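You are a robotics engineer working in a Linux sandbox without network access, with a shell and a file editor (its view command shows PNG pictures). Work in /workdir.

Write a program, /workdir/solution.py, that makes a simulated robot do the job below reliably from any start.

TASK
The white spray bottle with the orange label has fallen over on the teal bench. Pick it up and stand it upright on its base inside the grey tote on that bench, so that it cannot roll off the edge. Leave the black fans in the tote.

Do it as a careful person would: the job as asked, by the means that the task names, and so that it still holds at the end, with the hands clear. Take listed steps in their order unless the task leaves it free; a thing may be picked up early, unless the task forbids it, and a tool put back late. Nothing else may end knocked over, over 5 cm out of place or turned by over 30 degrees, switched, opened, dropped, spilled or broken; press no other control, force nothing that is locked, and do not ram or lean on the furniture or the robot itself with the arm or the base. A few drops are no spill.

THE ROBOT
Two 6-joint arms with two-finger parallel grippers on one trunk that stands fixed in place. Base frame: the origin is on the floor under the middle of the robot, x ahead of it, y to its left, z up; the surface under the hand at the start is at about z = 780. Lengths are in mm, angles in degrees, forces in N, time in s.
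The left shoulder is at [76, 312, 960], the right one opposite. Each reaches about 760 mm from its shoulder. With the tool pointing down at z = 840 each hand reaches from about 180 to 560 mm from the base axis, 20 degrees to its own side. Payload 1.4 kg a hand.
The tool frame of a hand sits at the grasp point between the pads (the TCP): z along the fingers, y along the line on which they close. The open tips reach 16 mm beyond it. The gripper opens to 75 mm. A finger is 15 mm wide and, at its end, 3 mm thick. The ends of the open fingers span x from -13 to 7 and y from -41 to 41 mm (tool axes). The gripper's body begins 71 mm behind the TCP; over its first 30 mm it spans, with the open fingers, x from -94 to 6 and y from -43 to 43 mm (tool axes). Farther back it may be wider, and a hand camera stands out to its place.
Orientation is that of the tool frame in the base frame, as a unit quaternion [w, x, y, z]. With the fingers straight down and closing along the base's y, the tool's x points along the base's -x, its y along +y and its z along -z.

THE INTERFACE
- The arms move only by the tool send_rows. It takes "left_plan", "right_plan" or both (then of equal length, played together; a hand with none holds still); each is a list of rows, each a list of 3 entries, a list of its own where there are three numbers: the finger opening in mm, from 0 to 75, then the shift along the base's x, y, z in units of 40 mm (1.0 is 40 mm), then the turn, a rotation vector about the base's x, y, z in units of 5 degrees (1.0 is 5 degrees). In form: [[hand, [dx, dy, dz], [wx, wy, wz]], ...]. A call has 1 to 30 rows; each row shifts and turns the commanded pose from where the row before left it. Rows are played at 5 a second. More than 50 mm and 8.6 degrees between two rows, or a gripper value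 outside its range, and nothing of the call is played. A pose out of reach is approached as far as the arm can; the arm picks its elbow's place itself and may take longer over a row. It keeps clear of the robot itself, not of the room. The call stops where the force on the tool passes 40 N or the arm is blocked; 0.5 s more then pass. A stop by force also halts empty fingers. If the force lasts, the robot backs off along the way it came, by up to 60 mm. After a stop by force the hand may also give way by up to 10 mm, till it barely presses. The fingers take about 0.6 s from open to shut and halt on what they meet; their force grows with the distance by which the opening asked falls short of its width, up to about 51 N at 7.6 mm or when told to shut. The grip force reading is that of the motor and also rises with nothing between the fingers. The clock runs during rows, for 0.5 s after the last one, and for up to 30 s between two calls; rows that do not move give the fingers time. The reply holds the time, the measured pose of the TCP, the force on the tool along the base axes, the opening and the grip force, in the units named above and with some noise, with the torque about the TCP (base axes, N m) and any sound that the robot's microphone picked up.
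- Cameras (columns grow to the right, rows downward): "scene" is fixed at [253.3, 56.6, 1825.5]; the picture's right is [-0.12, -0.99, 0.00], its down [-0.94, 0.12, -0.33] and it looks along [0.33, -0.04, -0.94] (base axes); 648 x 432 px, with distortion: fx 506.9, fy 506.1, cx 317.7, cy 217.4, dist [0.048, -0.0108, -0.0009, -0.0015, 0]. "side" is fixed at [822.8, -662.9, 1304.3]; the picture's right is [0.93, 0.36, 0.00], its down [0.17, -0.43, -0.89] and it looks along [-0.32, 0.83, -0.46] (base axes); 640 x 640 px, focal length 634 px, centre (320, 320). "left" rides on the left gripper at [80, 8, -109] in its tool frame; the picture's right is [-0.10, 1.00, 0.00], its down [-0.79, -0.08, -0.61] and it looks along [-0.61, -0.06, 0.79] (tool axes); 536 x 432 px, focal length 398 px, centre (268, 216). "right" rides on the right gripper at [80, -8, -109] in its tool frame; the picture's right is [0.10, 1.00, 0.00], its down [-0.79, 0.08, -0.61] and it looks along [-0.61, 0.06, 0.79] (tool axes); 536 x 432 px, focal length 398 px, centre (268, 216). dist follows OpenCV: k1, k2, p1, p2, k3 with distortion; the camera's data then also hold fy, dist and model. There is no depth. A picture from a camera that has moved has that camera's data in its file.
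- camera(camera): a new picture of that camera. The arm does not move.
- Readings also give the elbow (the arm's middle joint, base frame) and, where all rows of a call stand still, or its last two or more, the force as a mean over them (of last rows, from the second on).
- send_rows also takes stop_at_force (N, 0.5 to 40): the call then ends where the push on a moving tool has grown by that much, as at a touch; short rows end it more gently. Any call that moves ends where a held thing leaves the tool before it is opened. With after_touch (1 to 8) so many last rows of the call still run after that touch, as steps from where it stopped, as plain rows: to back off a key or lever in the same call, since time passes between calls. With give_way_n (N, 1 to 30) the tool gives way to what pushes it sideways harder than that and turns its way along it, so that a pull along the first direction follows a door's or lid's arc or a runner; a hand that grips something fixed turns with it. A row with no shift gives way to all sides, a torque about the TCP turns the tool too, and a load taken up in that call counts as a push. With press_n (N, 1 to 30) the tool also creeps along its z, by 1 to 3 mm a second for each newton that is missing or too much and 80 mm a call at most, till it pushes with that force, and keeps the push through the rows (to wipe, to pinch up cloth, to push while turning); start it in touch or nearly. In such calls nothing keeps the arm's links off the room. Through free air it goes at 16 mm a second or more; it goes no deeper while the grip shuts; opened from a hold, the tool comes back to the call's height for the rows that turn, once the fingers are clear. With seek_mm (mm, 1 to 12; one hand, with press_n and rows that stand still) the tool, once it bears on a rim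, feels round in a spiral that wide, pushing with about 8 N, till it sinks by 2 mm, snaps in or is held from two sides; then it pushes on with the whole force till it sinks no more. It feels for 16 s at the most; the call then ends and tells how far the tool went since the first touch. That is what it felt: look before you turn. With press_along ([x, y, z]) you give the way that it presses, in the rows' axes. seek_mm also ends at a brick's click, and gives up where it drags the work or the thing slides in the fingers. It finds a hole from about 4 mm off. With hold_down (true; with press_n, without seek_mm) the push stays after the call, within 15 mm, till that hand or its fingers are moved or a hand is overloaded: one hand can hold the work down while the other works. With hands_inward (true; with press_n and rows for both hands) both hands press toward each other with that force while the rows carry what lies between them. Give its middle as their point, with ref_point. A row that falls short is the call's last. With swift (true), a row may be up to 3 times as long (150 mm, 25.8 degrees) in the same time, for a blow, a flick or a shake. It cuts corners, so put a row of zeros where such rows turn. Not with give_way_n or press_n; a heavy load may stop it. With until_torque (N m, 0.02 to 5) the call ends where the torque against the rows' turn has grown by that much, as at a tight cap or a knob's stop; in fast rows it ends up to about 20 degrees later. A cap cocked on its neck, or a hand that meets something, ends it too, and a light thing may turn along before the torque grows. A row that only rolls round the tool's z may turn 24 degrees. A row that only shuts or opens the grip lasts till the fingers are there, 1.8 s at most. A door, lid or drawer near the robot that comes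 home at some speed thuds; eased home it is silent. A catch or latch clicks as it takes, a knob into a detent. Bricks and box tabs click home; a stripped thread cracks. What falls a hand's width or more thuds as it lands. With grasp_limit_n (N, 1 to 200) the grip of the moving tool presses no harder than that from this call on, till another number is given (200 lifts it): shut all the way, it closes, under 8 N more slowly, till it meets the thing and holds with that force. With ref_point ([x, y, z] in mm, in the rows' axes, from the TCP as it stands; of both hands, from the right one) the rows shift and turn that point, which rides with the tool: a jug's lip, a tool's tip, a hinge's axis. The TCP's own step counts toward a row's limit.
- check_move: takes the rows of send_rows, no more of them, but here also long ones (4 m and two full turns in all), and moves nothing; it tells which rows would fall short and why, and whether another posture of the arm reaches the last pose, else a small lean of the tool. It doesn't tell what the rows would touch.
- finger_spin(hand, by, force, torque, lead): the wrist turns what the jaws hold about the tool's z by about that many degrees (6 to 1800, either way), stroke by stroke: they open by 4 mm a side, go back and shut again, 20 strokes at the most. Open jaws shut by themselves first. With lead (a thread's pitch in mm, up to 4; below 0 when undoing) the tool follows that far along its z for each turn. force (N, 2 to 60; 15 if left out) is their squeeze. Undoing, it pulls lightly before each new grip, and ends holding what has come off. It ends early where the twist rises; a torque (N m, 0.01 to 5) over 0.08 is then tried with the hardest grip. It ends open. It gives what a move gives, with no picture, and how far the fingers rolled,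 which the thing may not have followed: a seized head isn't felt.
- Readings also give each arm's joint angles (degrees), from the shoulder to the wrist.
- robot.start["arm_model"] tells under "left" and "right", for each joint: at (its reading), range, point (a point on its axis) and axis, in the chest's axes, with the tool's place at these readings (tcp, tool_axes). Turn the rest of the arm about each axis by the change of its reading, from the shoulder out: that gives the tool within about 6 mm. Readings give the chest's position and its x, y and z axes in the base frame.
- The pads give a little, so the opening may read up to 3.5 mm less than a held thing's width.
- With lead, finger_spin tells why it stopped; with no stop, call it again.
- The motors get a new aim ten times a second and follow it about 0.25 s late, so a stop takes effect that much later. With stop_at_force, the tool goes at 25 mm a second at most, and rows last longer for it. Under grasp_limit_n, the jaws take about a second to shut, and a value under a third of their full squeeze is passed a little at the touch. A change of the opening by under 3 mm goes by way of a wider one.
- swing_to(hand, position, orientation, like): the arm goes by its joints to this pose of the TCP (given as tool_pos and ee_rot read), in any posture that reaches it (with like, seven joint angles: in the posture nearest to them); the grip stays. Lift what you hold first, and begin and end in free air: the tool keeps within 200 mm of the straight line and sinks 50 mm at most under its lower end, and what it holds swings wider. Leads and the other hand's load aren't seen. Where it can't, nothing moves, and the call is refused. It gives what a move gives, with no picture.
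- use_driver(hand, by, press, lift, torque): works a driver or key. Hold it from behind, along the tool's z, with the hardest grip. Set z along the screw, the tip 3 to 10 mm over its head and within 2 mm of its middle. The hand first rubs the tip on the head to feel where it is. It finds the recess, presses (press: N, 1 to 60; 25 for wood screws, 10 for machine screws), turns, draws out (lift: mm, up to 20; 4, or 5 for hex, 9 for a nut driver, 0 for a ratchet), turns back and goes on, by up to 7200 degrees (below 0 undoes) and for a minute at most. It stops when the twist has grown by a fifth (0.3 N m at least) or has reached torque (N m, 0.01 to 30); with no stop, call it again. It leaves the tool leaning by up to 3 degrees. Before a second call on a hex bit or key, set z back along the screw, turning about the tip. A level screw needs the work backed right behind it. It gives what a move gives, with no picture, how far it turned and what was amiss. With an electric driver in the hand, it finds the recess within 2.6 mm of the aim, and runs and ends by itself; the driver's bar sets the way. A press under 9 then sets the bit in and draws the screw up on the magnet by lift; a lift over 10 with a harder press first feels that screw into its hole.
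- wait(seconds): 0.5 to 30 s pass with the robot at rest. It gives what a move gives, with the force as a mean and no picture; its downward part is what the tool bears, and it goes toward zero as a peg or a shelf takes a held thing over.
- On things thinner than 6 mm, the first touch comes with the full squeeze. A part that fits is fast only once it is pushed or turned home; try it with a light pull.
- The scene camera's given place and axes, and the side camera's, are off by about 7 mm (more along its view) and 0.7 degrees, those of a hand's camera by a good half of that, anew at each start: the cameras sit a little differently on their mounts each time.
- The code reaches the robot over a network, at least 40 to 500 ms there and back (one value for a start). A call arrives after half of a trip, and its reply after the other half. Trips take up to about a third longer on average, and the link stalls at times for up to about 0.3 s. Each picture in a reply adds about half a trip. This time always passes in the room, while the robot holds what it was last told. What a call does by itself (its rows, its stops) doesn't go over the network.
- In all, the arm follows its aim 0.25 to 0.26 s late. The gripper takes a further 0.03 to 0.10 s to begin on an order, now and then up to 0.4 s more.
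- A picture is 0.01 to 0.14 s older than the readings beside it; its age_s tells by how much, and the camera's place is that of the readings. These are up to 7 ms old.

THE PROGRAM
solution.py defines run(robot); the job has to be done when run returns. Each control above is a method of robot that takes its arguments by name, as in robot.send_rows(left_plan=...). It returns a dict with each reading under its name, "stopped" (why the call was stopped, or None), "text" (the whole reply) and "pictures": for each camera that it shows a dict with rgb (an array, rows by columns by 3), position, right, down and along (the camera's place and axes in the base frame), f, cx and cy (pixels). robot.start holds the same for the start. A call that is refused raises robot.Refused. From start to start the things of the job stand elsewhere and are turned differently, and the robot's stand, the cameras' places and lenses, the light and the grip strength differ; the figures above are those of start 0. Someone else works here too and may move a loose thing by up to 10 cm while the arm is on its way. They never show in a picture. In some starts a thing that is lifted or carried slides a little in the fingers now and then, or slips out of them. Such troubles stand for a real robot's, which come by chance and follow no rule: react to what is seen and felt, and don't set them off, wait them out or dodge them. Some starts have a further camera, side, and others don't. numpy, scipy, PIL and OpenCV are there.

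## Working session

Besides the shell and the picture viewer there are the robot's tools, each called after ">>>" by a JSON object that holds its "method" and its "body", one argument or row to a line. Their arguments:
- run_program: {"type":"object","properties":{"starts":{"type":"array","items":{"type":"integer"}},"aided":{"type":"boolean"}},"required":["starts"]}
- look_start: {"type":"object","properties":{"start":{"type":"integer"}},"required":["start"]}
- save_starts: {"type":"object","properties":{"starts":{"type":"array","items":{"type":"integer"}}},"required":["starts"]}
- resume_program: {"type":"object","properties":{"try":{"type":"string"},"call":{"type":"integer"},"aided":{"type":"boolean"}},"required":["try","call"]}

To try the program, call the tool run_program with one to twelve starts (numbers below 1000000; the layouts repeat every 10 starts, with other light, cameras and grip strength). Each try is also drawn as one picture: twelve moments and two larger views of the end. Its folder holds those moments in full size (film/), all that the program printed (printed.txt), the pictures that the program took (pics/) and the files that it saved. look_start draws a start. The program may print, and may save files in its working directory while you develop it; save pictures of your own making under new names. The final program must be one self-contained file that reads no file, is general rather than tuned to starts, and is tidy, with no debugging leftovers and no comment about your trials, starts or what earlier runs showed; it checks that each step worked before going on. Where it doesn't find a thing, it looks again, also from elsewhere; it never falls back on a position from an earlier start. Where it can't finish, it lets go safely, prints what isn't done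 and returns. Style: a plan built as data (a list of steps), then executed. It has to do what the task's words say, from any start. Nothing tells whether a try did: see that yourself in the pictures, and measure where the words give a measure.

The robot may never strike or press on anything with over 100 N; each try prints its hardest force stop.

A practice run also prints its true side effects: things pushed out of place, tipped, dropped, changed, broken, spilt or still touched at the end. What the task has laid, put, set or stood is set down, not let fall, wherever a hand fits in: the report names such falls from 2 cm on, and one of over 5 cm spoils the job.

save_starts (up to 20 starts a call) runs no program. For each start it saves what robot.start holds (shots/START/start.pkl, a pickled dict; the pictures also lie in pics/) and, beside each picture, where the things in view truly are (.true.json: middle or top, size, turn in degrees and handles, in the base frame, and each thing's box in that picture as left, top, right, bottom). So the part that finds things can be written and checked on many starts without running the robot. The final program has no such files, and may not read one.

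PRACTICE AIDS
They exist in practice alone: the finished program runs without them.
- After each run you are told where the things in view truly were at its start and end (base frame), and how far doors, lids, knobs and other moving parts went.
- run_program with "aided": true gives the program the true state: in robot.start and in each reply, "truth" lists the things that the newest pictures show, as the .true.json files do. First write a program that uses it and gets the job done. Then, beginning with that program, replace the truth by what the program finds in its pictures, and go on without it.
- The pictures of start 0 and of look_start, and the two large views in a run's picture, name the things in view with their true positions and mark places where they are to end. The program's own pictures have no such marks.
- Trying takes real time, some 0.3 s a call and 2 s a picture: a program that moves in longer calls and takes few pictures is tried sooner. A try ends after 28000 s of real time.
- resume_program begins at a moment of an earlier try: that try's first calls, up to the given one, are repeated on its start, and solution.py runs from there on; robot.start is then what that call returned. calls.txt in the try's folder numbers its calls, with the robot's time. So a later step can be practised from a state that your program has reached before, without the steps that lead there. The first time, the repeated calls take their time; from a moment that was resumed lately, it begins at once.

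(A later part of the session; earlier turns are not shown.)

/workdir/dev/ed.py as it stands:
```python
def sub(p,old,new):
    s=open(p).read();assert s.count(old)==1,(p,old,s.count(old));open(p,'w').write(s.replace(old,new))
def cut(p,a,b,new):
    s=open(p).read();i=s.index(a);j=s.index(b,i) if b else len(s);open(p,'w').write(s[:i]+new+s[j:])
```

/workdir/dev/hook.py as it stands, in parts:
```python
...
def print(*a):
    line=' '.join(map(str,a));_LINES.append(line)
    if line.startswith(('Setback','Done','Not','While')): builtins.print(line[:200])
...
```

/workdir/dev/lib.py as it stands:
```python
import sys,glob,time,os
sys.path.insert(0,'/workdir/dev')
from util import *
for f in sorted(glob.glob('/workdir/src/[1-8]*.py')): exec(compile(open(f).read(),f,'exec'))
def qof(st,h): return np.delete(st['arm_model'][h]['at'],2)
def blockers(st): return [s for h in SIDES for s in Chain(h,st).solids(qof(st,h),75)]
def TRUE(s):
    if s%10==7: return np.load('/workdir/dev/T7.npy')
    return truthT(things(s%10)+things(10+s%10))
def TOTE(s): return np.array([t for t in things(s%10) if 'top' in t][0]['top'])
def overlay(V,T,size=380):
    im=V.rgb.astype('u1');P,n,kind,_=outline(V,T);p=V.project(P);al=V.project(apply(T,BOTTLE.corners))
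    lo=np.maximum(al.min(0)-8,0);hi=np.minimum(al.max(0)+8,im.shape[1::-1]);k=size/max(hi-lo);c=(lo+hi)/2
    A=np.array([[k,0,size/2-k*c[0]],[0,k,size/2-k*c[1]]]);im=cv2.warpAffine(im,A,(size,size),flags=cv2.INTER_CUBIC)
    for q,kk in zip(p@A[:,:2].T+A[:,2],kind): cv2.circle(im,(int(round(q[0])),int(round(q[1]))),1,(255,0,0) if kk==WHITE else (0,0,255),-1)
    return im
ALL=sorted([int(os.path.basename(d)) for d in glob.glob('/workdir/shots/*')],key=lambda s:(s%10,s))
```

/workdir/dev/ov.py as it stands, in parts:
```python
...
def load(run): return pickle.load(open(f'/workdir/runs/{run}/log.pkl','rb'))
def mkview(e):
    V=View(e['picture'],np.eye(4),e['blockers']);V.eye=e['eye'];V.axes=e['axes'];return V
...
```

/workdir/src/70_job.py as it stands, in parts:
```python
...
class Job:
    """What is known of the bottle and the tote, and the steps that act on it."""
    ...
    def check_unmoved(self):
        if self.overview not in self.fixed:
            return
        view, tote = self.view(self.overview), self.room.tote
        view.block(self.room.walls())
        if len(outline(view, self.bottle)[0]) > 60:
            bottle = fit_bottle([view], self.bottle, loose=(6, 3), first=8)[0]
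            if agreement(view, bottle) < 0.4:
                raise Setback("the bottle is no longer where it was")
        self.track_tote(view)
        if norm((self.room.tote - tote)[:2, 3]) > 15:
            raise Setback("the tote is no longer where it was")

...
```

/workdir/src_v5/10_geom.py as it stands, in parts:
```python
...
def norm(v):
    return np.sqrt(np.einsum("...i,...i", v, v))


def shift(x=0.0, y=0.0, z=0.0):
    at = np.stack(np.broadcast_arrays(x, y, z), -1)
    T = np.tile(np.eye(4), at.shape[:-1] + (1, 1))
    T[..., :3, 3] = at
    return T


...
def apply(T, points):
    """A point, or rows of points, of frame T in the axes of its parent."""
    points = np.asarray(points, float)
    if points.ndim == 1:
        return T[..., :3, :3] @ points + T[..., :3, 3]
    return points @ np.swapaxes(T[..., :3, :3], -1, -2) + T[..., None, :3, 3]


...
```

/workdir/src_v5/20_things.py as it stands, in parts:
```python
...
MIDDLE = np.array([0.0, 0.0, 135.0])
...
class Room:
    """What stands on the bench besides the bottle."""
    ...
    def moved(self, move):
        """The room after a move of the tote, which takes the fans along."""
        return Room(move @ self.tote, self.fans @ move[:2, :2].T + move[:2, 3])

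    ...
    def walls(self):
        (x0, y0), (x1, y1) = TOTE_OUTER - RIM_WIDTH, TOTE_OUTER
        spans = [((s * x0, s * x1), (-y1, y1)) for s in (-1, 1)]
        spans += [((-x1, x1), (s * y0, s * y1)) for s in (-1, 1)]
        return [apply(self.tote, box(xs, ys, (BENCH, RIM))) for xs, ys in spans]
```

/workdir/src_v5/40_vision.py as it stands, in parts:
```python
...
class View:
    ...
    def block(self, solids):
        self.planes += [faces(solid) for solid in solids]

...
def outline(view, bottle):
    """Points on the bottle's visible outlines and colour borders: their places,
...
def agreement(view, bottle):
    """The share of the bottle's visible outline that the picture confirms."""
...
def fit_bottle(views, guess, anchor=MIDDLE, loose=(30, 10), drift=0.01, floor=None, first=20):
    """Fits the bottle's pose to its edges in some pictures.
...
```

```bash
cd /workdir; cat src/40_vision.py; cat dev/t15.py
```

```text
# -------------------------------------------------------------------- vision

WORK_AREA = ((120, 1000), (-750, 750))  # x and y between which things are looked for


def sample(image, pixels):
    method = cv2.INTER_NEAREST if image.dtype == np.uint8 else cv2.INTER_LINEAR
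    grid = pixels.astype(np.float32).reshape(len(pixels), -1, 2)
    return cv2.remap(image, grid, None, method).reshape(pixels.shape[:-1] + image.shape[2:])


class View:
    """A picture, where its camera stood, and the solids that may hide things in it."""

    def __init__(self, picture, correction, blockers):
        self.lens = picture
        left, _, right = np.linalg.svd(np.column_stack([picture[k] for k in ("right", "down", "along")]))
        self.axes = correction[:3, :3] @ left @ right
        self.eye = apply(correction, picture["position"])
        self.rgb = np.asarray(picture["rgb"], np.float32)[..., :3]
        red, green, blue = np.moveaxis(self.rgb, -1, 0)
        self.white = np.sqrt(self.rgb.min(2) / 255)
        self.orange = (np.clip(2 * (red - blue) / (red + 25) - 0.3, 0, 1)
                       * np.clip(6 * (red - green) / (red + 25) + 0.6, 0, 1))
        self.teal = np.clip(8 * (np.minimum(green, blue + 20) - red) / (green + 25) - 0.8, 0, 1)
        self.blockers = list(blockers)
        self.planes = [faces(solid) for solid in self.blockers]

    def block(self, solids):
        self.planes += [faces(solid) for solid in solids]

    def project(self, points):
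        local = (points - self.eye) @ self.axes
        x, y = np.moveaxis(local[..., :2] / np.maximum(local[..., 2:], 8), -1, 0)
        k1, k2, p1, p2, k3 = self.lens.get("dist", np.zeros(5))
        r = np.minimum(x * x + y * y, 1.5)
        grow = 1 + r * (k1 + r * (k2 + r * k3))
        x, y = (x * grow + 2 * p1 * x * y + p2 * (r + 2 * x * x),
                y * grow + 2 * p2 * x * y + p1 * (r + 2 * y * y))
        f = self.lens["f"]
        return np.stack([self.lens["cx"] + f * x, self.lens["cy"] + self.lens.get("fy", f) * y], -1) - 0.5

    def shows(self, pixels):
        return ((pixels > 2) & (pixels < np.array(self.white.shape[::-1]) - 3)).all(-1)

    def at_height(self, point, z):
        """Where the line of sight through a point meets a level plane."""
        return self.eye + (point - self.eye) * (z - self.eye[2]) / (point[2] - self.eye[2])

    def hidden(self, points, margin):
        """Which points lie behind a blocker, each taken as grown by a margin."""
        hidden = np.zeros(len(points), bool)
        for planes in self.planes:
            near = planes[:, :3] @ self.eye + planes[:, 3] - margin
            far = points @ planes[:, :3].T + planes[:, 3] - margin
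            crossing = near / np.where(near == far, 1e-9, near - far)
            enter = np.where(near > 0, np.where(far > 0, 2, crossing), 0).max(1)
            hidden |= enter < np.where((near <= 0) & (far > 0), crossing, 1).min(1)
        return hidden

    def unblocked(self, border=5):
        """A picture that is 0 on the blockers and some pixels round them, else 1."""
        mask = np.ones(self.white.shape, np.uint8)
        for solid in self.blockers:
            cv2.fillConvexPoly(mask, cv2.convexHull(self.project(solid).astype(np.int32)), 0)
        return cv2.erode(mask, np.ones((2 * border + 1,) * 2), borderValue=1).astype(np.float32)

    def likeness(self):
        """For and against each pixel being the bottle's white, and its orange."""
        bench = self.rgb[..., 1][self.teal > 0.9]
        level = np.median(bench) if bench.size else 130.0
        white = np.clip((self.rgb.min(2) / level - 1.05) / 0.2, -1, 1)
        seen = self.unblocked()
        return seen * white, seen * np.maximum(3 * self.orange - 1, 0.3 * white - 0.5)


def plan_grid(z, cell, area=WORK_AREA):
    """Points of a level plane, x along the rows and y along the columns."""
    xs, ys = (np.arange(*span, cell) for span in area)
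    return np.stack(np.broadcast_arrays(xs[:, None], ys, float(z)), -1)


def paint(view, bottle, shape=None, corner=0.0, scale=1.0):
    """Draws the bottle's pieces by number; also gives the edges of their outlines."""
    pixels = ((view.project(apply(bottle, BOTTLE.corners)) - corner) * scale).astype(np.float32)
    fine = np.round(pixels * 16).astype(np.int32)
    pieces, edges = np.zeros(shape or view.white.shape, np.uint8), []
    for i in BOTTLE.back_to_front(apply(inv(bottle), view.eye)):
        first, last = BOTTLE.starts[i:i + 2]
        hull = first + cv2.convexHull(pixels[first:last], returnPoints=False)[:, 0]
        cv2.fillConvexPoly(pieces, fine[hull], int(i) + 1, shift=4)
        edges += [(a, b, i + 1) for a, b in zip(hull, (*hull[1:], hull[0]))]
    return pieces, pixels, np.array(edges)


def outline(view, bottle):
    """Points on the bottle's visible outlines and colour borders: their places,
    their outward normals in the picture, and the colours inside and outside."""
    pieces, pixels, edges = paint(view, bottle)
    run = pixels[edges[:, 1]] - pixels[edges[:, 0]]
    lengths = np.minimum(norm(run), 600) + 1e-6
    ends = np.cumsum(lengths)
    marks = np.arange(0, ends[-1], max(2.5, ends[-1] / 1500))
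    k = np.searchsorted(ends, marks)
    left = ((ends[k] - marks) / lengths[k])[:, None]
    points = apply(bottle, BOTTLE.corners[edges[k, 0]] * left + BOTTLE.corners[edges[k, 1]] * (1 - left))
    normals = run[k, ::-1] * [1, -1] / (norm(run[k])[:, None] + 1e-6)
    at = view.project(points)
    inside, outside = BOTTLE.colour[edges[k, 2]], BOTTLE.colour[sample(pieces, at + 1.8 * normals)]
    keep = (sample(pieces, at - 0.8 * normals) == edges[k, 2]) & (inside != outside) & view.shows(at)
    keep &= (points - view.eye) @ view.axes[:, 2] > 25
    keep[keep] = ~view.hidden(points[keep], 3)
    return points[keep], normals[keep], inside[keep], outside[keep]


def edge_offsets(view, points, normals, inside, outside, reach):
    """How many pixels along each normal the expected edge is seen, and how surely."""
    steps = np.arange(-8, 9) * reach / 6
    lines = view.project(points)[:, None] + normals[:, None] * steps[:, None]
    orange = 0.3 * sample(view.orange, lines)
    signal = np.where((inside == ORANGE)[:, None], orange,
                      np.where((outside == ORANGE)[:, None], -orange, sample(view.white, lines)))
    drop = np.maximum(signal[:, :-4] + signal[:, 1:-3] - signal[:, 3:-1] - signal[:, 4:], 0) / 2
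    steps = steps[2:-2]
    best = np.clip((drop * np.exp(-0.7 * (steps / reach) ** 2)).argmax(1), 1, len(steps) - 2)
    before, peak, after = (drop[np.arange(len(best)), best + i] for i in (-1, 0, 1))
    part = np.clip((after - before) / (2 * np.maximum(2 * peak - before - after, 1e-3)), -1, 1)
    return steps[best] + part * reach / 6, np.clip(peak / 0.08, 0, 1) ** 2


def agreement(view, bottle):
    """The share of the bottle's visible outline that the picture confirms."""
    seen = outline(view, bottle)
    if len(seen[0]) < 25:
        return 0.0
    near = max(1.5, 0.8 * view.lens["f"] / norm(seen[0] - view.eye).min())
    offsets, sure = edge_offsets(view, *seen, 2 * near)
    return float(np.mean(sure * (np.abs(offsets) < near)))


def fit_bottle(views, guess, anchor=MIDDLE, loose=(30, 10), drift=0.01, floor=None, first=20):
    """Fits the bottle's pose to its edges in some pictures.

    loose: how far the guess may be off (mm at the anchor point, degrees);
    drift: how far each camera may be from its given place; floor: the height
    at which the bottle rests; first: how far (mm) edges are looked for at first.
    Gives the pose and each camera's offset."""
    count = 6 + 3 * len(views)
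    stiffness = np.concatenate([np.repeat(loose, 3), np.full(count - 6, drift)]) ** -2.0
    bottle, offsets = guess, np.zeros((len(views), 3))
    for search in np.geomspace(first, 2, 11):
        centre, rows = apply(bottle, anchor), []
        for i, view in enumerate(views):
            points, normals, *colours = outline(view, shift(*-offsets[i]) @ bottle)
            if len(points) < 10:
                continue
            reach = max(3, search * view.lens["f"] / np.median(norm(points - view.eye)))
            found, sure = edge_offsets(view, points, normals, *colours, reach)
            moved = view.project(points[:, None] + 0.1 * np.eye(3)) - view.project(points)[:, None]
            slope = 10 * (moved * normals[:, None]).sum(-1)
            rates = np.zeros((len(points), count))
            rates[:, :6] = np.hstack([slope, np.radians(np.cross(points + offsets[i] - centre, slope))])
            rates[:, 6 + 3 * i:9 + 3 * i] = -slope
            rows.append(np.column_stack([rates / reach, found / reach, sure]))
        if not rows:
            break
        rates, found, sure = np.split(np.vstack(rows), [count, count + 1], axis=1)
        pull = np.concatenate([apply(guess, anchor) - centre, rotvec(guess @ inv(bottle)), -offsets.ravel()])
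        known, wanted = np.diag(stiffness), stiffness * pull
        if floor is not None:
            corners = apply(bottle, BOTTLE.corners)
            low = corners[corners[:, 2].argmin()]
            rate = np.concatenate([UP, np.radians(np.cross(low - centre, UP)), np.zeros(count - 6)])
            known, wanted = known + np.outer(rate, rate) / 4, wanted + rate * (floor - low[2]) / 4
        step = np.zeros(count)
        for _ in range(3):
            weighted = rates * sure * 2 / (1 + ((found - rates @ step[:, None]) / 0.3) ** 2)
            step = np.linalg.solve(weighted.T @ rates + known, weighted.T @ found[:, 0] + wanted)
        bottle = shift(*step[:3]) @ turned(bottle, step[3:6], centre)
        offsets = offsets + step[6:].reshape(-1, 3)
    return bottle, offsets


def resting_poses():
    """Ways for the bottle to stand, lean or lie, with its middle over the origin."""
    for lean, roll in [(0, 0), *itertools.product((35, 65, 90), (0, 90, 180, 270))]:
        for heading in range(0, 360, 15):
            bottle = turn(Z, heading) @ turn(Y, lean) @ turn(Z, roll) @ shift(*-MIDDLE)
            yield shift(z=BENCH - BOTTLE.lowest(bottle)) @ bottle


def bottle_guesses(view, white, orange):
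    """Poses whose drawing matches the colours round the likeliest spots, best first."""
    grid = plan_grid(BENCH + 80, 6)
    near_white, near_orange = (ndimage.gaussian_filter(sample(np.maximum(m, 0), view.project(grid)), 7)
                               for m in (white, orange))
    promise, guesses = near_white * np.sqrt(near_orange), []
    for _ in range(3):
        spot = grid.reshape(-1, 3)[promise.argmax()]
        if promise.max() < 0.002:
            break
        promise[norm(grid - spot) < 220] = 0
        scale = norm(spot - view.eye) / view.lens["f"] / 4
        corner = view.project(spot) - 90 / scale
        window = corner + plan_grid(0, 1, ((0, 180), (0, 180)))[..., 1::-1] / scale
        maps = [sample(cv2.GaussianBlur(m, (0, 0), 1), window) for m in (white, orange)]
        for bottle in resting_poses():
            middle = view.at_height(spot, apply(bottle, MIDDLE)[2])
            bottle = shift(*middle[:2]) @ bottle
            drawn = BOTTLE.colour[paint(view, bottle, (100, 100), corner + 40 / scale, scale)[0]]
            match = sum(cv2.matchTemplate(m, (drawn == colour).astype(np.float32), cv2.TM_CCORR)
                        for m, colour in zip(maps, (WHITE, ORANGE)))
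            _, score, _, best = cv2.minMaxLoc(match)
            across = (view.project(middle + np.eye(3)[:2]) - view.project(middle)).T
            guesses.append((score, shift(*np.linalg.solve(across, (np.array(best) - 40) / scale)) @ bottle))
    return [bottle for _, bottle in sorted(guesses, key=lambda guess: -guess[0])]


def find_bottle(view):
    """The bottle's pose from one picture, or None."""
    white, orange = view.likeness()
    best, best_score = None, 0.0
    for guess in bottle_guesses(view, white, orange)[:14]:
        bottle, _ = fit_bottle([view], guess, loose=(25, 15))
        drawn = BOTTLE.colour[paint(view, bottle)[0]]
        pixel = norm(apply(bottle, MIDDLE) - view.eye) / view.lens["f"]
        area = white[drawn == WHITE].sum() + orange[drawn == ORANGE].sum()
        edges = agreement(view, bottle)
        if edges > 0.45 and area * pixel ** 2 > 1200 and area * edges > best_score:
            best, best_score = bottle, area * edges
    return best


def refind_bottle(view, guess, anchor, span, loose):
    """The bottle's pose within `span` mm and `loose` degrees of a guess, and its agreement."""
    white, orange = (cv2.resize(m, None, fx=0.5, fy=0.5, interpolation=cv2.INTER_AREA) for m in view.likeness())
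    steps = np.linspace(-span, span, 2 * int(span / 8) + 1)
    tries = shift(*(box(steps, steps, (-span / 2, 0, span / 2)) @ view.axes.T).T) @ guess
    drawings = (BOTTLE.colour[paint(view, bottle, white.shape, 0.5, 0.5)[0]] for bottle in tries)
    by_white, by_orange = np.array([(white[d == WHITE].sum(), orange[d == ORANGE].sum()) for d in drawings]).T
    best = {*np.argsort(-by_orange)[:3], *np.argsort(-by_white - by_orange)[:2]}
    fits = [fit_bottle([view], start, anchor, (span, loose), first=8)[0] for start in (guess, *tries[sorted(best)])]
    return max(((fit, agreement(view, fit)) for fit in fits), key=lambda pair: pair[1])


def rim_lines(inset):
    """Points along the tote's four sides, this far inside its outline."""
    x, y = TOTE_OUTER - inset
    along = np.linspace(-0.93, 0.93, 24)
    sides = [(s * x, along * y) for s in (-1, 1)] + [(along * x, s * y) for s in (-1, 1)]
    return np.array([np.column_stack(np.broadcast_arrays(a, b, RIM)) for a, b in sides])


def rim_match(view, totes, blur):
    """How well each of some poses lays the tote's rim on a light band round a grey inside."""
    soft = cv2.GaussianBlur(view.rgb, (0, 0), blur)
    seen = view.unblocked()
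    insets = (-4.5, 2.5, RIM_WIDTH - 2.5, RIM_WIDTH + 4.5)
    lines = [view.project(apply(totes, rim_lines(inset).reshape(-1, 3))) for inset in insets]
    beyond, outer, inner, within = (np.log(sample(soft, line) + 10) for line in lines)
    contrast = np.minimum(norm(outer - beyond), 0.35) + np.clip((inner - within).sum(-1) / 1.7, -0.1, 0.35)
    known = sample(seen, lines[0]) * view.shows(lines[0])
    sides = (contrast * known + 0.1 * (1 - known)).reshape(len(totes), 4, -1).mean(-1)
    green = sample(view.teal, np.concatenate(lines[2:], 1)).mean(-1)
    return np.sqrt(np.maximum(sides, 0)).mean(-1) - green


def tote_guesses(view):
    """Poses at which the tote would cover a gap in the teal of the bench, best first."""
    cell = 10
    grid = plan_grid(RIM, cell, ((0, 1300), (-1000, 1000)))
    teal = sample(view.teal, view.project(grid))
    places = np.zeros((0, 4))
    for yaw in range(-90, 90, 6):
        cells = apply(turn(Z, -yaw), plan_grid(0, cell, ((-300, 301), (-300, 301))))
        out = outside_box(cells[..., :2], TOTE_OUTER)
        inside, round_it = out < -5, (out > 5) & (out < 45)
        fit = cv2.filter2D(teal, -1, round_it / round_it.sum() - 4 * inside / inside.sum())
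        peaks = (fit == ndimage.maximum_filter(fit, 9)) & (fit > 0.03)
        places = np.vstack([places, np.column_stack([grid[peaks][:, :2], np.full(peaks.sum(), yaw), fit[peaks]])])
    return [shift(x, y) @ turn(Z, yaw) for x, y, yaw, _ in places[np.argsort(-places[:, 3])[:12]]]


def find_tote(view, guesses):
    """The tote's pose near one of some guesses, or None."""
    best = None, 0.38
    for tote in guesses:
        for span, step, blur in ((70, 7, 1.8), (9, 3, 1.0), (3, 1, 0.7)):
            moves = np.arange(-span, span + 1, step)
            dx, dy, spin = box(moves, moves, np.arange(-2, 3) * step * 0.28).T
            totes = tote @ shift(dx, dy) @ turn(Z, spin)
            match = rim_match(view, totes, blur)
            tote = totes[match.argmax()]
        if match.max() > best[1]:
            best = tote, match.max()
    return best[0]


def find_fans(view, room, bottle, least=0.13):
    """The middles of the dark discs on the tote's floor that show at least this share of their edge."""
    view.blockers += room.walls() + ([] if bottle is None else [apply(bottle, solid) for solid in BOTTLE.solids])
    middles = apply(room.tote, plan_grid(FAN_TOP, 3, [(-r, r) for r in TOTE_INNER - FAN_RADIUS + 5])).reshape(-1, 3)
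    light, seen = np.log(cv2.GaussianBlur(view.rgb.mean(2), (0, 0), 0.8) + 8), view.unblocked(2)
    inner, outer = (view.project(middles[:, None] + ring(0, r, r, count=36))
                    for r in (FAN_RADIUS - 4, FAN_RADIUS + 7))
    step = np.clip((sample(light, outer) - sample(light, inner) - 0.15) / 0.2, -1, 1)
    match = (step * sample(seen, inner) * sample(seen, outer)).mean(1)
    fans = []
    while match.max() > least:
        fans.append(middles[match.argmax(), :2])
        match[norm(middles[:, :2] - fans[-1]) < 1.8 * FAN_RADIUS] = 0
    return np.array(fans).reshape(-1, 2)


from ov import *
for run in sys.argv[1:]:
    L=load(run);out=[];t=time.time();n=0
    for i,e in enumerate(L):
        if 'share' not in e: continue
        B,a=refind_bottle(mkview(e),e['guess'],e['seat'],e['span'],e['loose']);n+=1
        d=norm(apply(B,e['seat'])-apply(e['fit'],e['seat']))
        if d>1.5 or abs(a-e['share'])>0.03: out.append((i,e['step'],round(e['share'],2),round(a,2),round(d,1)))
    print(run,n,round((time.time()-t)/n,2),out)
```

```bash
cd /workdir; sed -n 1,14p dev/ov.py; cat > dev/t19.py <<'E'
from ov import *
rng=np.random.default_rng(0)
for run in sorted(os.path.basename(d) for d in glob.glob('/workdir/runs/03[38]_*'))[::1]:
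    L=load(run);out=[]
    for i,e in enumerate(L):
        if e['step']!='check_unmoved': continue
        v=mkview(e);room=Room(*e['room']);v.block(room.walls());B=e['guess']
        def chk(G):
            n=len(outline(v,G)[0]);F=fit_bottle([v],G,loose=(6,3),first=8)[0]
            return n,agreement(v,F),norm((apply(F,MIDDLE)-apply(G,MIDDLE))[:2]),agreement(v,G)
        n,a,d,a0=chk(B);s=f"n{n} a{a:.2f}/{a0:.2f} d{d:.0f} |"
        for m in (15,25,40):
            t=rng.uniform(0,6.28);n,a,d,a0=chk(shift(m*np.cos(t),m*np.sin(t))@B);s+=f" {a:.2f},{d:.0f}"
        out.append(s)
    print(run[4:],' ;; '.join(out[:3]))
E
cd dev; python3 t19.py
```

```text
from lib import *
import pickle
def load(run): return pickle.load(open(f'/workdir/runs/{run}/log.pkl','rb'))
def mkview(e):
    V=View(e['picture'],np.eye(4),e['blockers']);V.eye=e['eye'];V.axes=e['axes'];return V
def full(V,T,k=.62):
    im=V.rgb.astype('u1').copy()
    if T is not None:
        P,n,kind,_=outline(V,T)
        for q,kk in zip(V.project(P),kind): cv2.circle(im,(int(round(q[0])),int(round(q[1]))),1,(255,0,0) if kk==WHITE else (0,0,255),-1)
    return cv2.resize(im,(int(536*k),int(432*k)),interpolation=cv2.INTER_AREA)
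if __name__=='__main__':
    ims=[]
    for a in sys.argv[1:]:
start116 n163 a0.94/0.95 d0 | 0.95,14 0.04,2 0.36,7 ;; n99 a0.73/0.74 d0 | 0.71,14 0.05,1 0.12,4
start117 n229 a0.93/0.93 d1 | 0.92,15 0.20,5 0.20,8 ;; n234 a0.94/0.96 d1 | 0.95,14 0.22,8 0.19,8 ;; n173 a0.94/0.94 d1 | 0.94,13 0.18,4 0.13,9
start80 n145 a0.87/0.87 d0 | 0.88,15 0.09,9 0.14,5
start81 n172 a0.82/0.82 d2 | 0.83,15 0.86,19 0.20,3 ;; n158 a0.89/0.88 d1 | 0.90,14 0.03,4 0.08,5
start82 n153 a0.86/0.83 d1 | 0.42,11 0.12,5 0.01,2 ;; n159 a0.82/0.81 d1 | 0.82,14 0.17,9 0.17,7
start83 n164 a0.75/0.70 d0 | 0.73,15 0.09,1 0.10,1
start84 n173 a0.84/0.85 d0 | 0.85,14 0.61,17 0.02,2 ;; n120 a0.67/0.65 d0 | 0.08,1 0.04,1 0.08,4
start85 n175 a0.74/0.75 d1 | 0.73,15 0.10,2 0.13,10 ;; n156 a0.85/0.79 d0 | 0.84,13 0.08,9 0.01,3
start86 n133 a0.79/0.78 d1 | 0.18,3 0.01,3 0.17,7 ;; n140 a0.78/0.77 d1 | 0.78,13 0.02,4 0.32,5 ;; n178 a0.94/0.97 d0 | 0.98,13 0.13,3 0.08,7
start87 n176 a0.97/0.99 d1 | 0.98,14 0.26,9 0.25,8 ;; n197 a0.97/0.98 d1 | 0.98,13 0.28,5 0.11,4 ;; n91 a0.95/0.96 d1 | 0.79,10 0.02,1 0.05,3
start96 n115 a0.96/0.95 d1 | 0.70,5 0.62,9 0.51,1 ;; n119 a0.80/0.75 d1 | 0.76,14 0.23,10 0.16,6
start97 n266 a0.96/0.96 d2 | 0.96,15 0.25,6 0.21,3 ;; n277 a0.94/0.95 d2 | 0.94,12 0.35,3 0.24,4 ;; n93 a1.00/1.00 d1 | 0.60,8 0.12,8 0.13,7
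start120 n127 a0.77/0.77 d0 | 0.41,11 0.16,2 0.19,4 ;; n126 a0.78/0.77 d0 | 0.75,15 0.16,4 0.08,1
start121 n162 a0.87/0.84 d2 | 0.84,15 0.45,8 0.04,4 ;; n167 a0.91/0.89 d1 | 0.48,10 0.31,10 0.01,2
start122 n147 a0.91/0.86 d0 | 0.88,14 0.25,4 0.20,5
start123 n154 a0.77/0.45 d0 | 0.72,15 0.15,5 0.10,3 ;; n152 a0.69/0.61 d0 | 0.69,14 0.15,2 0.03,3 ;; n143 a0.72/0.65 d0 | 0.72,14 0.06,3 0.04,4
start124 n146 a0.90/0.90 d0 | 0.92,14 0.00,1 0.35,12 ;; n117 a0.61/0.58 d0 | 0.59,13 0.14,4 0.08,1
start125 n107 a0.79/0.71 d1 | 0.74,13 0.10,2 0.14,2 ;; n109 a0.89/0.76 d0 | 0.53,10 0.00,0 0.04,5 ;; n107 a0.91/0.93 d0 | 0.84,14 0.28,9 0.02,3
start126 n190 a0.98/0.98 d0 | 0.97,15 0.65,14 0.08,2 ;; n132 a0.79/0.76 d0 | 0.76,14 0.04,3 0.05,2 ;; n121 a0.79/0.77 d0 | 0.79,14 0.48,14 0.04,1
start127 n184 a0.96/0.95 d0 | 0.95,12 0.11,1 0.18,7 ;; n190 a0.94/0.94 d0 | 0.25,7 0.39,17 0.33,2 ;; n86 a0.94/0.93 d1 | 0.91,14 0.28,7 0.22,4
start131 n106 a0.79/0.79 d1 | 0.79,15 0.08,4 0.06,5 ;; n153 a0.97/0.97 d0 | 0.95,14 0.14,4 0.20,8
start135 n189 a0.85/0.83 d1 | 0.85,14 0.24,8 0.11,4 ;; n215 a0.90/0.87 d1 | 0.26,4 0.13,1 0.07,3
start136 n112 a0.81/0.81 d1 | 0.81,13 0.50,2 0.07,3 ;; n123 a0.87/0.86 d1 | 0.86,12 0.04,7 0.09,2 ;; n100 a0.70/0.75 d1 | 0.74,13 0.01,4 0.09,1
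start137 n268 a0.91/0.93 d1 | 0.90,13 0.24,4 0.06,2 ;; n313 a0.91/0.90 d1 | 0.91,15 0.21,9 0.08,2 ;; n158 a0.90/0.87 d1 | 0.88,14 0.04,4 0.20,7
```

```bash
cd /workdir; python3 - <<'E'
exec(open('dev/ed.py').read())
sub('src/70_job.py',"            if agreement(view, bottle) < 0.4:\n","            moved = apply(bottle, MIDDLE) - apply(self.bottle, MIDDLE)\n            if agreement(view, bottle) < 0.45 or norm(moved[:2]) > 8:\n")
E
cat > dev/x_noside.py <<'E'

_i2=Job.__init__
def init2(j,r):
    _i2(j,r);j.fixed=['scene']
Job.__init__=init2
E
dev/build.sh dev dev/x_noside.py
```

```text
1799 solution.py
```

>>> {"method": "run_program", "body": {
  "starts": [150,151,152,153,154,155,156,287,160,161,163,166],
  "aided": true
}}

```text
start 150: the program ran to its end; ended at 111 s after 32 calls; force stops 0; side effects: none; picture: runs/041_start150/film.png
truly, at the start (base frame, mm): spray bottle middle [512.0, 100.0, 915.0], turned 0.0 degrees; grey fan tote 3 top [763.0, 0.0, 784.0], turned 0.0 degrees; spare fan middle [820.0, 2.0, 793.0], turned 45.0 degrees; spray bottle trigger middle [476.0, 100.0, 1005.0], turned to -0.0 degrees (shut 0.0, open 20.0)
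truly, at the end (base frame, mm): spray bottle middle [709.0, 110.0, 919.0], turned 29.0 degrees; grey fan tote 3 top [763.0, 0.0, 784.0], turned 0.0 degrees; spare fan middle [820.0, 2.0, 793.0], turned 45.0 degrees
truly, parts that move: spray bottle trigger turns from 0 (shut) to 20 (open) degrees: -0 at the start, -0 to -0 on the way, -0 at the end
Done: the bottle stands upright in the tote.

start 151: the program ran to its end; ended at 198 s after 48 calls; force stops 0; side effects: none; picture: runs/041_start151/film.png
truly, at the start (base frame, mm): spray bottle middle [340.0, 204.0, 833.0], turned -78.0 degrees; grey fan tote 3 top [730.0, 43.0, 784.0], turned 0.0 degrees; spare fan middle [787.0, 45.0, 793.0], turned 45.0 degrees; spray bottle trigger middle [249.0, 207.0, 799.0], turned to -0.0 degrees (shut 0.0, open 20.0)
truly, at the end (base frame, mm): spray bottle middle [686.0, 103.0, 919.0], turned 30.0 degrees; grey fan tote 3 top [730.0, 43.0, 784.0], turned 0.0 degrees; spare fan middle [787.0, 45.0, 793.0], turned 45.0 degrees
truly, parts that move: spray bottle trigger turns from 0 (shut) to 20 (open) degrees: -0 at the start, -0 to -0 on the way, -0 at the end
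Done: the bottle stands upright in the tote.

start 152: the program ran to its end; ended at 110 s after 34 calls; force stops 0; side effects: none; picture: runs/041_start152/film.png
truly, at the start (base frame, mm): spray bottle middle [512.0, 150.0, 915.0], turned 0.0 degrees; grey fan tote 3 top [745.0, 50.0, 784.0], turned 0.0 degrees; spare fan middle [802.0, 52.0, 793.0], turned 45.0 degrees; spray bottle trigger middle [476.0, 150.0, 1005.0], turned to -0.0 degrees (shut 0.0, open 20.0)
truly, at the end (base frame, mm): spray bottle middle [674.0, 99.0, 919.0], turned -60.0 degrees; grey fan tote 3 top [745.0, 50.0, 784.0], turned 0.0 degrees; spare fan middle [802.0, 52.0, 793.0], turned 45.0 degrees
truly, parts that move: spray bottle trigger turns from 0 (shut) to 20 (open) degrees: -0 at the start, -0 to -0 on the way, -0 at the end
Done: the bottle stands upright in the tote.

start 153: the program ran to its end; ended at 124 s after 35 calls; force stops 0; side effects: none; picture: runs/041_start153/film.png
truly, at the start (base frame, mm): spray bottle middle [562.0, 200.0, 915.0], turned 0.0 degrees; grey fan tote 3 top [730.0, -56.0, 784.0], turned 0.0 degrees; spare fan middle [787.0, -54.0, 793.0], turned 45.0 degrees; spray bottle trigger middle [526.0, 200.0, 1005.0], turned to -0.0 degrees (shut 0.0, open 20.0)
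truly, at the end (base frame, mm): spray bottle middle [680.0, 8.0, 919.0], turned 15.0 degrees; grey fan tote 3 top [730.0, -56.0, 784.0], turned 0.0 degrees; spare fan middle [787.0, -54.0, 793.0], turned 45.0 degrees
truly, parts that move: spray bottle trigger turns from 0 (shut) to 20 (open) degrees: -0 at the start, -0 to -0 on the way, -0 at the end
Done: the bottle stands upright in the tote.

start 154: the program ran to its end; ended at 234 s after 69 calls; force stops 0; side effects: none; picture: runs/041_start154/film.png
truly, at the start (base frame, mm): spray bottle middle [352.0, 197.0, 833.0], turned -77.0 degrees; grey fan tote 3 top [730.0, 264.0, 784.0], turned 0.0 degrees; spare fan middle [787.0, 266.0, 793.0], turned 45.0 degrees; spray bottle trigger middle [261.0, 200.0, 799.0], turned to -0.0 degrees (shut 0.0, open 20.0)
truly, at the end (base frame, mm): spray bottle middle [681.0, 324.0, 919.0], turned 44.0 degrees; grey fan tote 3 top [730.0, 264.0, 784.0], turned 0.0 degrees; spare fan middle [787.0, 266.0, 793.0], turned 45.0 degrees; spray bottle trigger middle [654.0, 299.0, 1009.0], turned to -0.0 degrees (shut 0.0, open 20.0)
truly, parts that move: spray bottle trigger turns from 0 (shut) to 20 (open) degrees: -0 at the start, -0 to -0 on the way, -0 at the end
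Setback: the move was stopped in row 23 (left hand): the held thing left the tool; the commanded pose is now the measured one
Done: the bottle stands upright in the tote.

start 155: the program ran to its end; ended at 131 s after 38 calls; force stops 0; side effects: none; picture: runs/041_start155/film.png
truly, at the start (base frame, mm): spray bottle middle [612.0, 150.0, 915.0], turned 0.0 degrees; grey fan tote 3 top [780.0, -114.0, 784.0], turned 0.0 degrees; spare fan middle [837.0, -112.0, 793.0], turned 45.0 degrees; spray bottle trigger middle [576.0, 150.0, 1005.0], turned to -0.0 degrees (shut 0.0, open 20.0)
truly, at the end (base frame, mm): spray bottle middle [714.0, 23.0, 919.0], turned 13.0 degrees; grey fan tote 3 top [780.0, -114.0, 784.0], turned 0.0 degrees; spare fan middle [837.0, -112.0, 793.0], turned 45.0 degrees
truly, parts that move: spray bottle trigger turns from 0 (shut) to 20 (open) degrees: -0 at the start, -0 to -0 on the way, -0 at the end
Done: the bottle stands upright in the tote.

start 156: the program ran to its end; ended at 180 s after 52 calls; force stops 0; side effects: none; picture: runs/041_start156/film.png
truly, at the start (base frame, mm): spray bottle middle [397.0, 199.0, 833.0], turned -77.0 degrees; grey fan tote 3 top [780.0, 153.0, 784.0], turned 0.0 degrees; spare fan middle [837.0, 155.0, 793.0], turned 45.0 degrees; spray bottle trigger middle [305.0, 202.0, 799.0], turned to -0.0 degrees (shut 0.0, open 20.0)
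truly, at the end (base frame, mm): spray bottle middle [711.0, 179.0, 919.0], turned -61.0 degrees; grey fan tote 3 top [780.0, 153.0, 784.0], turned 0.0 degrees; spare fan middle [837.0, 155.0, 793.0], turned 45.0 degrees
truly, parts that move: spray bottle trigger turns from 0 (shut) to 20 (open) degrees: -0 at the start, -0 to -0 on the way, -0 at the end
Done: the bottle stands upright in the tote.

start 287: the program ran to its end; ended at 311 s after 83 calls; force stops 0; side effects: none; picture: runs/041_start287/film.png
truly, at the start (base frame, mm): spray bottle middle [754.0, 185.0, 868.0], turned -85.0 degrees; grey fan tote 3 top [708.0, 50.0, 784.0], turned 0.0 degrees; spare fan middle [765.0, 51.0, 793.0], turned 46.0 degrees
truly, at the end (base frame, mm): spray bottle middle [615.0, 187.0, 919.0], turned -87.0 degrees; grey fan tote 3 top [721.0, 70.0, 784.0], turned 0.0 degrees; spare fan middle [783.0, 65.0, 793.0], turned 44.0 degrees; spray bottle trigger middle [613.0, 224.0, 1009.0], turned to -0.0 degrees (shut 0.0, open 20.0)
truly, parts that move: spray bottle trigger turns from 0 (shut) to 20 (open) degrees: -0 at the start, -0 to -0 on the way, -0 at the end
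Setback: the move was stopped in row 15 (left hand): the held thing left the tool; the commanded pose is now the measured one
Done: the bottle stands upright in the tote.

start 160: the program ran to its end; ended at 125 s after 38 calls; force stops 0; side effects: none; picture: runs/041_start160/film.png
truly, at the start (base frame, mm): spray bottle middle [512.0, 100.0, 915.0], turned 0.0 degrees; grey fan tote 3 top [763.0, 0.0, 784.0], turned 0.0 degrees; spare fan middle [820.0, 2.0, 793.0], turned 45.0 degrees; spray bottle trigger middle [476.0, 100.0, 1005.0], turned to -0.0 degrees (shut 0.0, open 20.0)
truly, at the end (base frame, mm): spray bottle middle [705.0, 116.0, 919.0], turned 29.0 degrees; grey fan tote 3 top [763.0, 0.0, 784.0], turned 0.0 degrees; spare fan middle [820.0, 2.0, 793.0], turned 45.0 degrees
truly, parts that move: spray bottle trigger turns from 0 (shut) to 20 (open) degrees: -0 at the start, -0 to -0 on the way, -0 at the end
Done: the bottle stands upright in the tote.

start 161: the program ran to its end; ended at 182 s after 52 calls; force stops 0; side effects: none; picture: runs/041_start161/film.png
truly, at the start (base frame, mm): spray bottle middle [340.0, 204.0, 833.0], turned -78.0 degrees; grey fan tote 3 top [730.0, 43.0, 784.0], turned 0.0 degrees; spare fan middle [787.0, 45.0, 793.0], turned 45.0 degrees; spray bottle trigger middle [249.0, 207.0, 799.0], turned to -0.0 degrees (shut 0.0, open 20.0)
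truly, at the end (base frame, mm): spray bottle middle [680.0, 138.0, 919.0], turned -59.0 degrees; grey fan tote 3 top [730.0, 43.0, 784.0], turned 0.0 degrees; spare fan middle [787.0, 45.0, 793.0], turned 45.0 degrees
truly, parts that move: spray bottle trigger turns from 0 (shut) to 20 (open) degrees: -0 at the start, -0 to -0 on the way, -0 at the end
Done: the bottle stands upright in the tote.

start 163: the program ran to its end; ended at 231 s after 71 calls; force stops 0; side effects: none; picture: runs/041_start163/film.png
truly, at the start (base frame, mm): spray bottle middle [562.0, 200.0, 915.0], turned 0.0 degrees; grey fan tote 3 top [730.0, -56.0, 784.0], turned 0.0 degrees; spare fan middle [787.0, -54.0, 793.0], turned 45.0 degrees; spray bottle trigger middle [526.0, 200.0, 1005.0], turned to -0.0 degrees (shut 0.0, open 20.0); grey fan tote 3 middle [730.0, -56.0, 840.0], turned 90.0 degrees; spare fan middle [801.0, -179.0, 793.0], turned 26.0 degrees
truly, at the end (base frame, mm): spray bottle middle [663.0, 38.0, 919.0], turned -75.0 degrees; grey fan tote 3 top [730.0, -56.0, 784.0], turned 0.0 degrees; spare fan middle [787.0, -54.0, 793.0], turned 45.0 degrees
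truly, parts that move: spray bottle trigger turns from 0 (shut) to 20 (open) degrees: -0 at the start, -0 to -0 on the way, -0 at the end
Setback: the move was stopped in row 22 (left hand): the held thing left the tool; the commanded pose is now the measured one
Setback: the move was stopped in row 19 (left hand): the held thing left the tool; the commanded pose is now the measured one
Done: the bottle stands upright in the tote.

start 166: the program ran to its end; ended at 195 s after 54 calls; force stops 0; side effects: none; picture: runs/041_start166/film.png
truly, at the start (base frame, mm): spray bottle middle [397.0, 199.0, 833.0], turned -77.0 degrees; grey fan tote 3 top [780.0, 153.0, 784.0], turned 0.0 degrees; spare fan middle [837.0, 155.0, 793.0], turned 45.0 degrees; spray bottle trigger middle [305.0, 202.0, 799.0], turned to -0.0 degrees (shut 0.0, open 20.0)
truly, at the end (base frame, mm): spray bottle middle [716.0, 172.0, 919.0], turned -61.0 degrees; grey fan tote 3 top [780.0, 153.0, 784.0], turned 0.0 degrees; spare fan middle [837.0, 155.0, 793.0], turned 45.0 degrees
truly, parts that move: spray bottle trigger turns from 0 (shut) to 20 (open) degrees: -0 at the start, -0 to -0 on the way, -0 at the end
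Done: the bottle stands upright in the tote.
```

```bash
cd /workdir && cat dev/build.sh && dev/build.sh final && wc -l solution.py && grep -n -i -E "hook|truth|pickle|open\(|debug|TODO|start [0-9]|trial" solution.py | head -20; python -m pyflakes solution.py 2>/dev/null | head
```

```text
#!/bin/bash
cd /workdir
if [ "$1" = final ]; then cat src/[1-8]*.py > solution.py; else cat src/[1-8]*.py dev/hook.py $2 > solution.py; fi
python3 -c "import ast;ast.parse(open('solution.py').read())" && wc -l solution.py
1693 solution.py
1693 solution.py
```

```bash
cd /workdir && python3 - <<'E'
import ast,re,collections
s=open('solution.py').read()
t=ast.parse(s)
names=collections.Counter(re.findall(r'[A-Za-z_][A-Za-z_0-9]*',s))
defs=[]
for n in ast.walk(t):
    if isinstance(n,(ast.FunctionDef,ast.ClassDef)): defs.append(n.name)
for n in t.body:
    if isinstance(n,ast.Assign):
        for x in n.targets:
            for y in ast.walk(x):
                if isinstance(y,ast.Name): defs.append(y.id)
    if isinstance(n,(ast.Import,ast.ImportFrom)):
        for a in n.names: defs.append((a.asname or a.name).split('.')[0])
print([d for d in defs if names[d]<2])
print(max(len(l) for l in s.splitlines()))
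E
sed -n 1,60p solution.py
```

```text
[]
116
import itertools
import re
from dataclasses import dataclass, replace
from functools import cached_property, reduce

import cv2
import numpy as np
from scipy import ndimage
from scipy.interpolate import make_interp_spline
from scipy.spatial import ConvexHull
from scipy.spatial.transform import Rotation

# ------------------------------------------------------------------ geometry
# Lengths are in mm and angles in degrees. A pose is a 4 x 4 matrix; most
# helpers also take stacks of them.

X, Y, Z = 0, 1, 2
UP = np.array([0.0, 0.0, 1.0])
inv = np.linalg.inv


def norm(v):
    return np.sqrt(np.einsum("...i,...i", v, v))


def shift(x=0.0, y=0.0, z=0.0):
    at = np.stack(np.broadcast_arrays(x, y, z), -1)
    T = np.tile(np.eye(4), at.shape[:-1] + (1, 1))
    T[..., :3, 3] = at
    return T


def turn(axis, angle):
    angle = np.radians(angle)
    i, j = (axis + 1) % 3, (axis + 2) % 3
    T = np.tile(np.eye(4), np.shape(angle) + (1, 1))
    T[..., i, i] = T[..., j, j] = np.cos(angle)
    T[..., j, i], T[..., i, j] = np.sin(angle), -np.sin(angle)
    return T


def apply(T, points):
    """A point, or rows of points, of frame T in the axes of its parent."""
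    points = np.asarray(points, float)
    if points.ndim == 1:
        return T[..., :3, :3] @ points + T[..., :3, 3]
    return points @ np.swapaxes(T[..., :3, :3], -1, -2) + T[..., None, :3, 3]


def rotvec(T):
    return np.degrees(Rotation.from_matrix(T[..., :3, :3]).as_rotvec())


def turned(T, vector, point):
    """T after a rotation (a rotation vector) about a point."""
    R = np.eye(4)
    R[:3, :3] = cv2.Rodrigues(np.radians(np.asarray(vector, float)))[0]
    return shift(*point) @ R @ shift(*-np.asarray(point)) @ T
```

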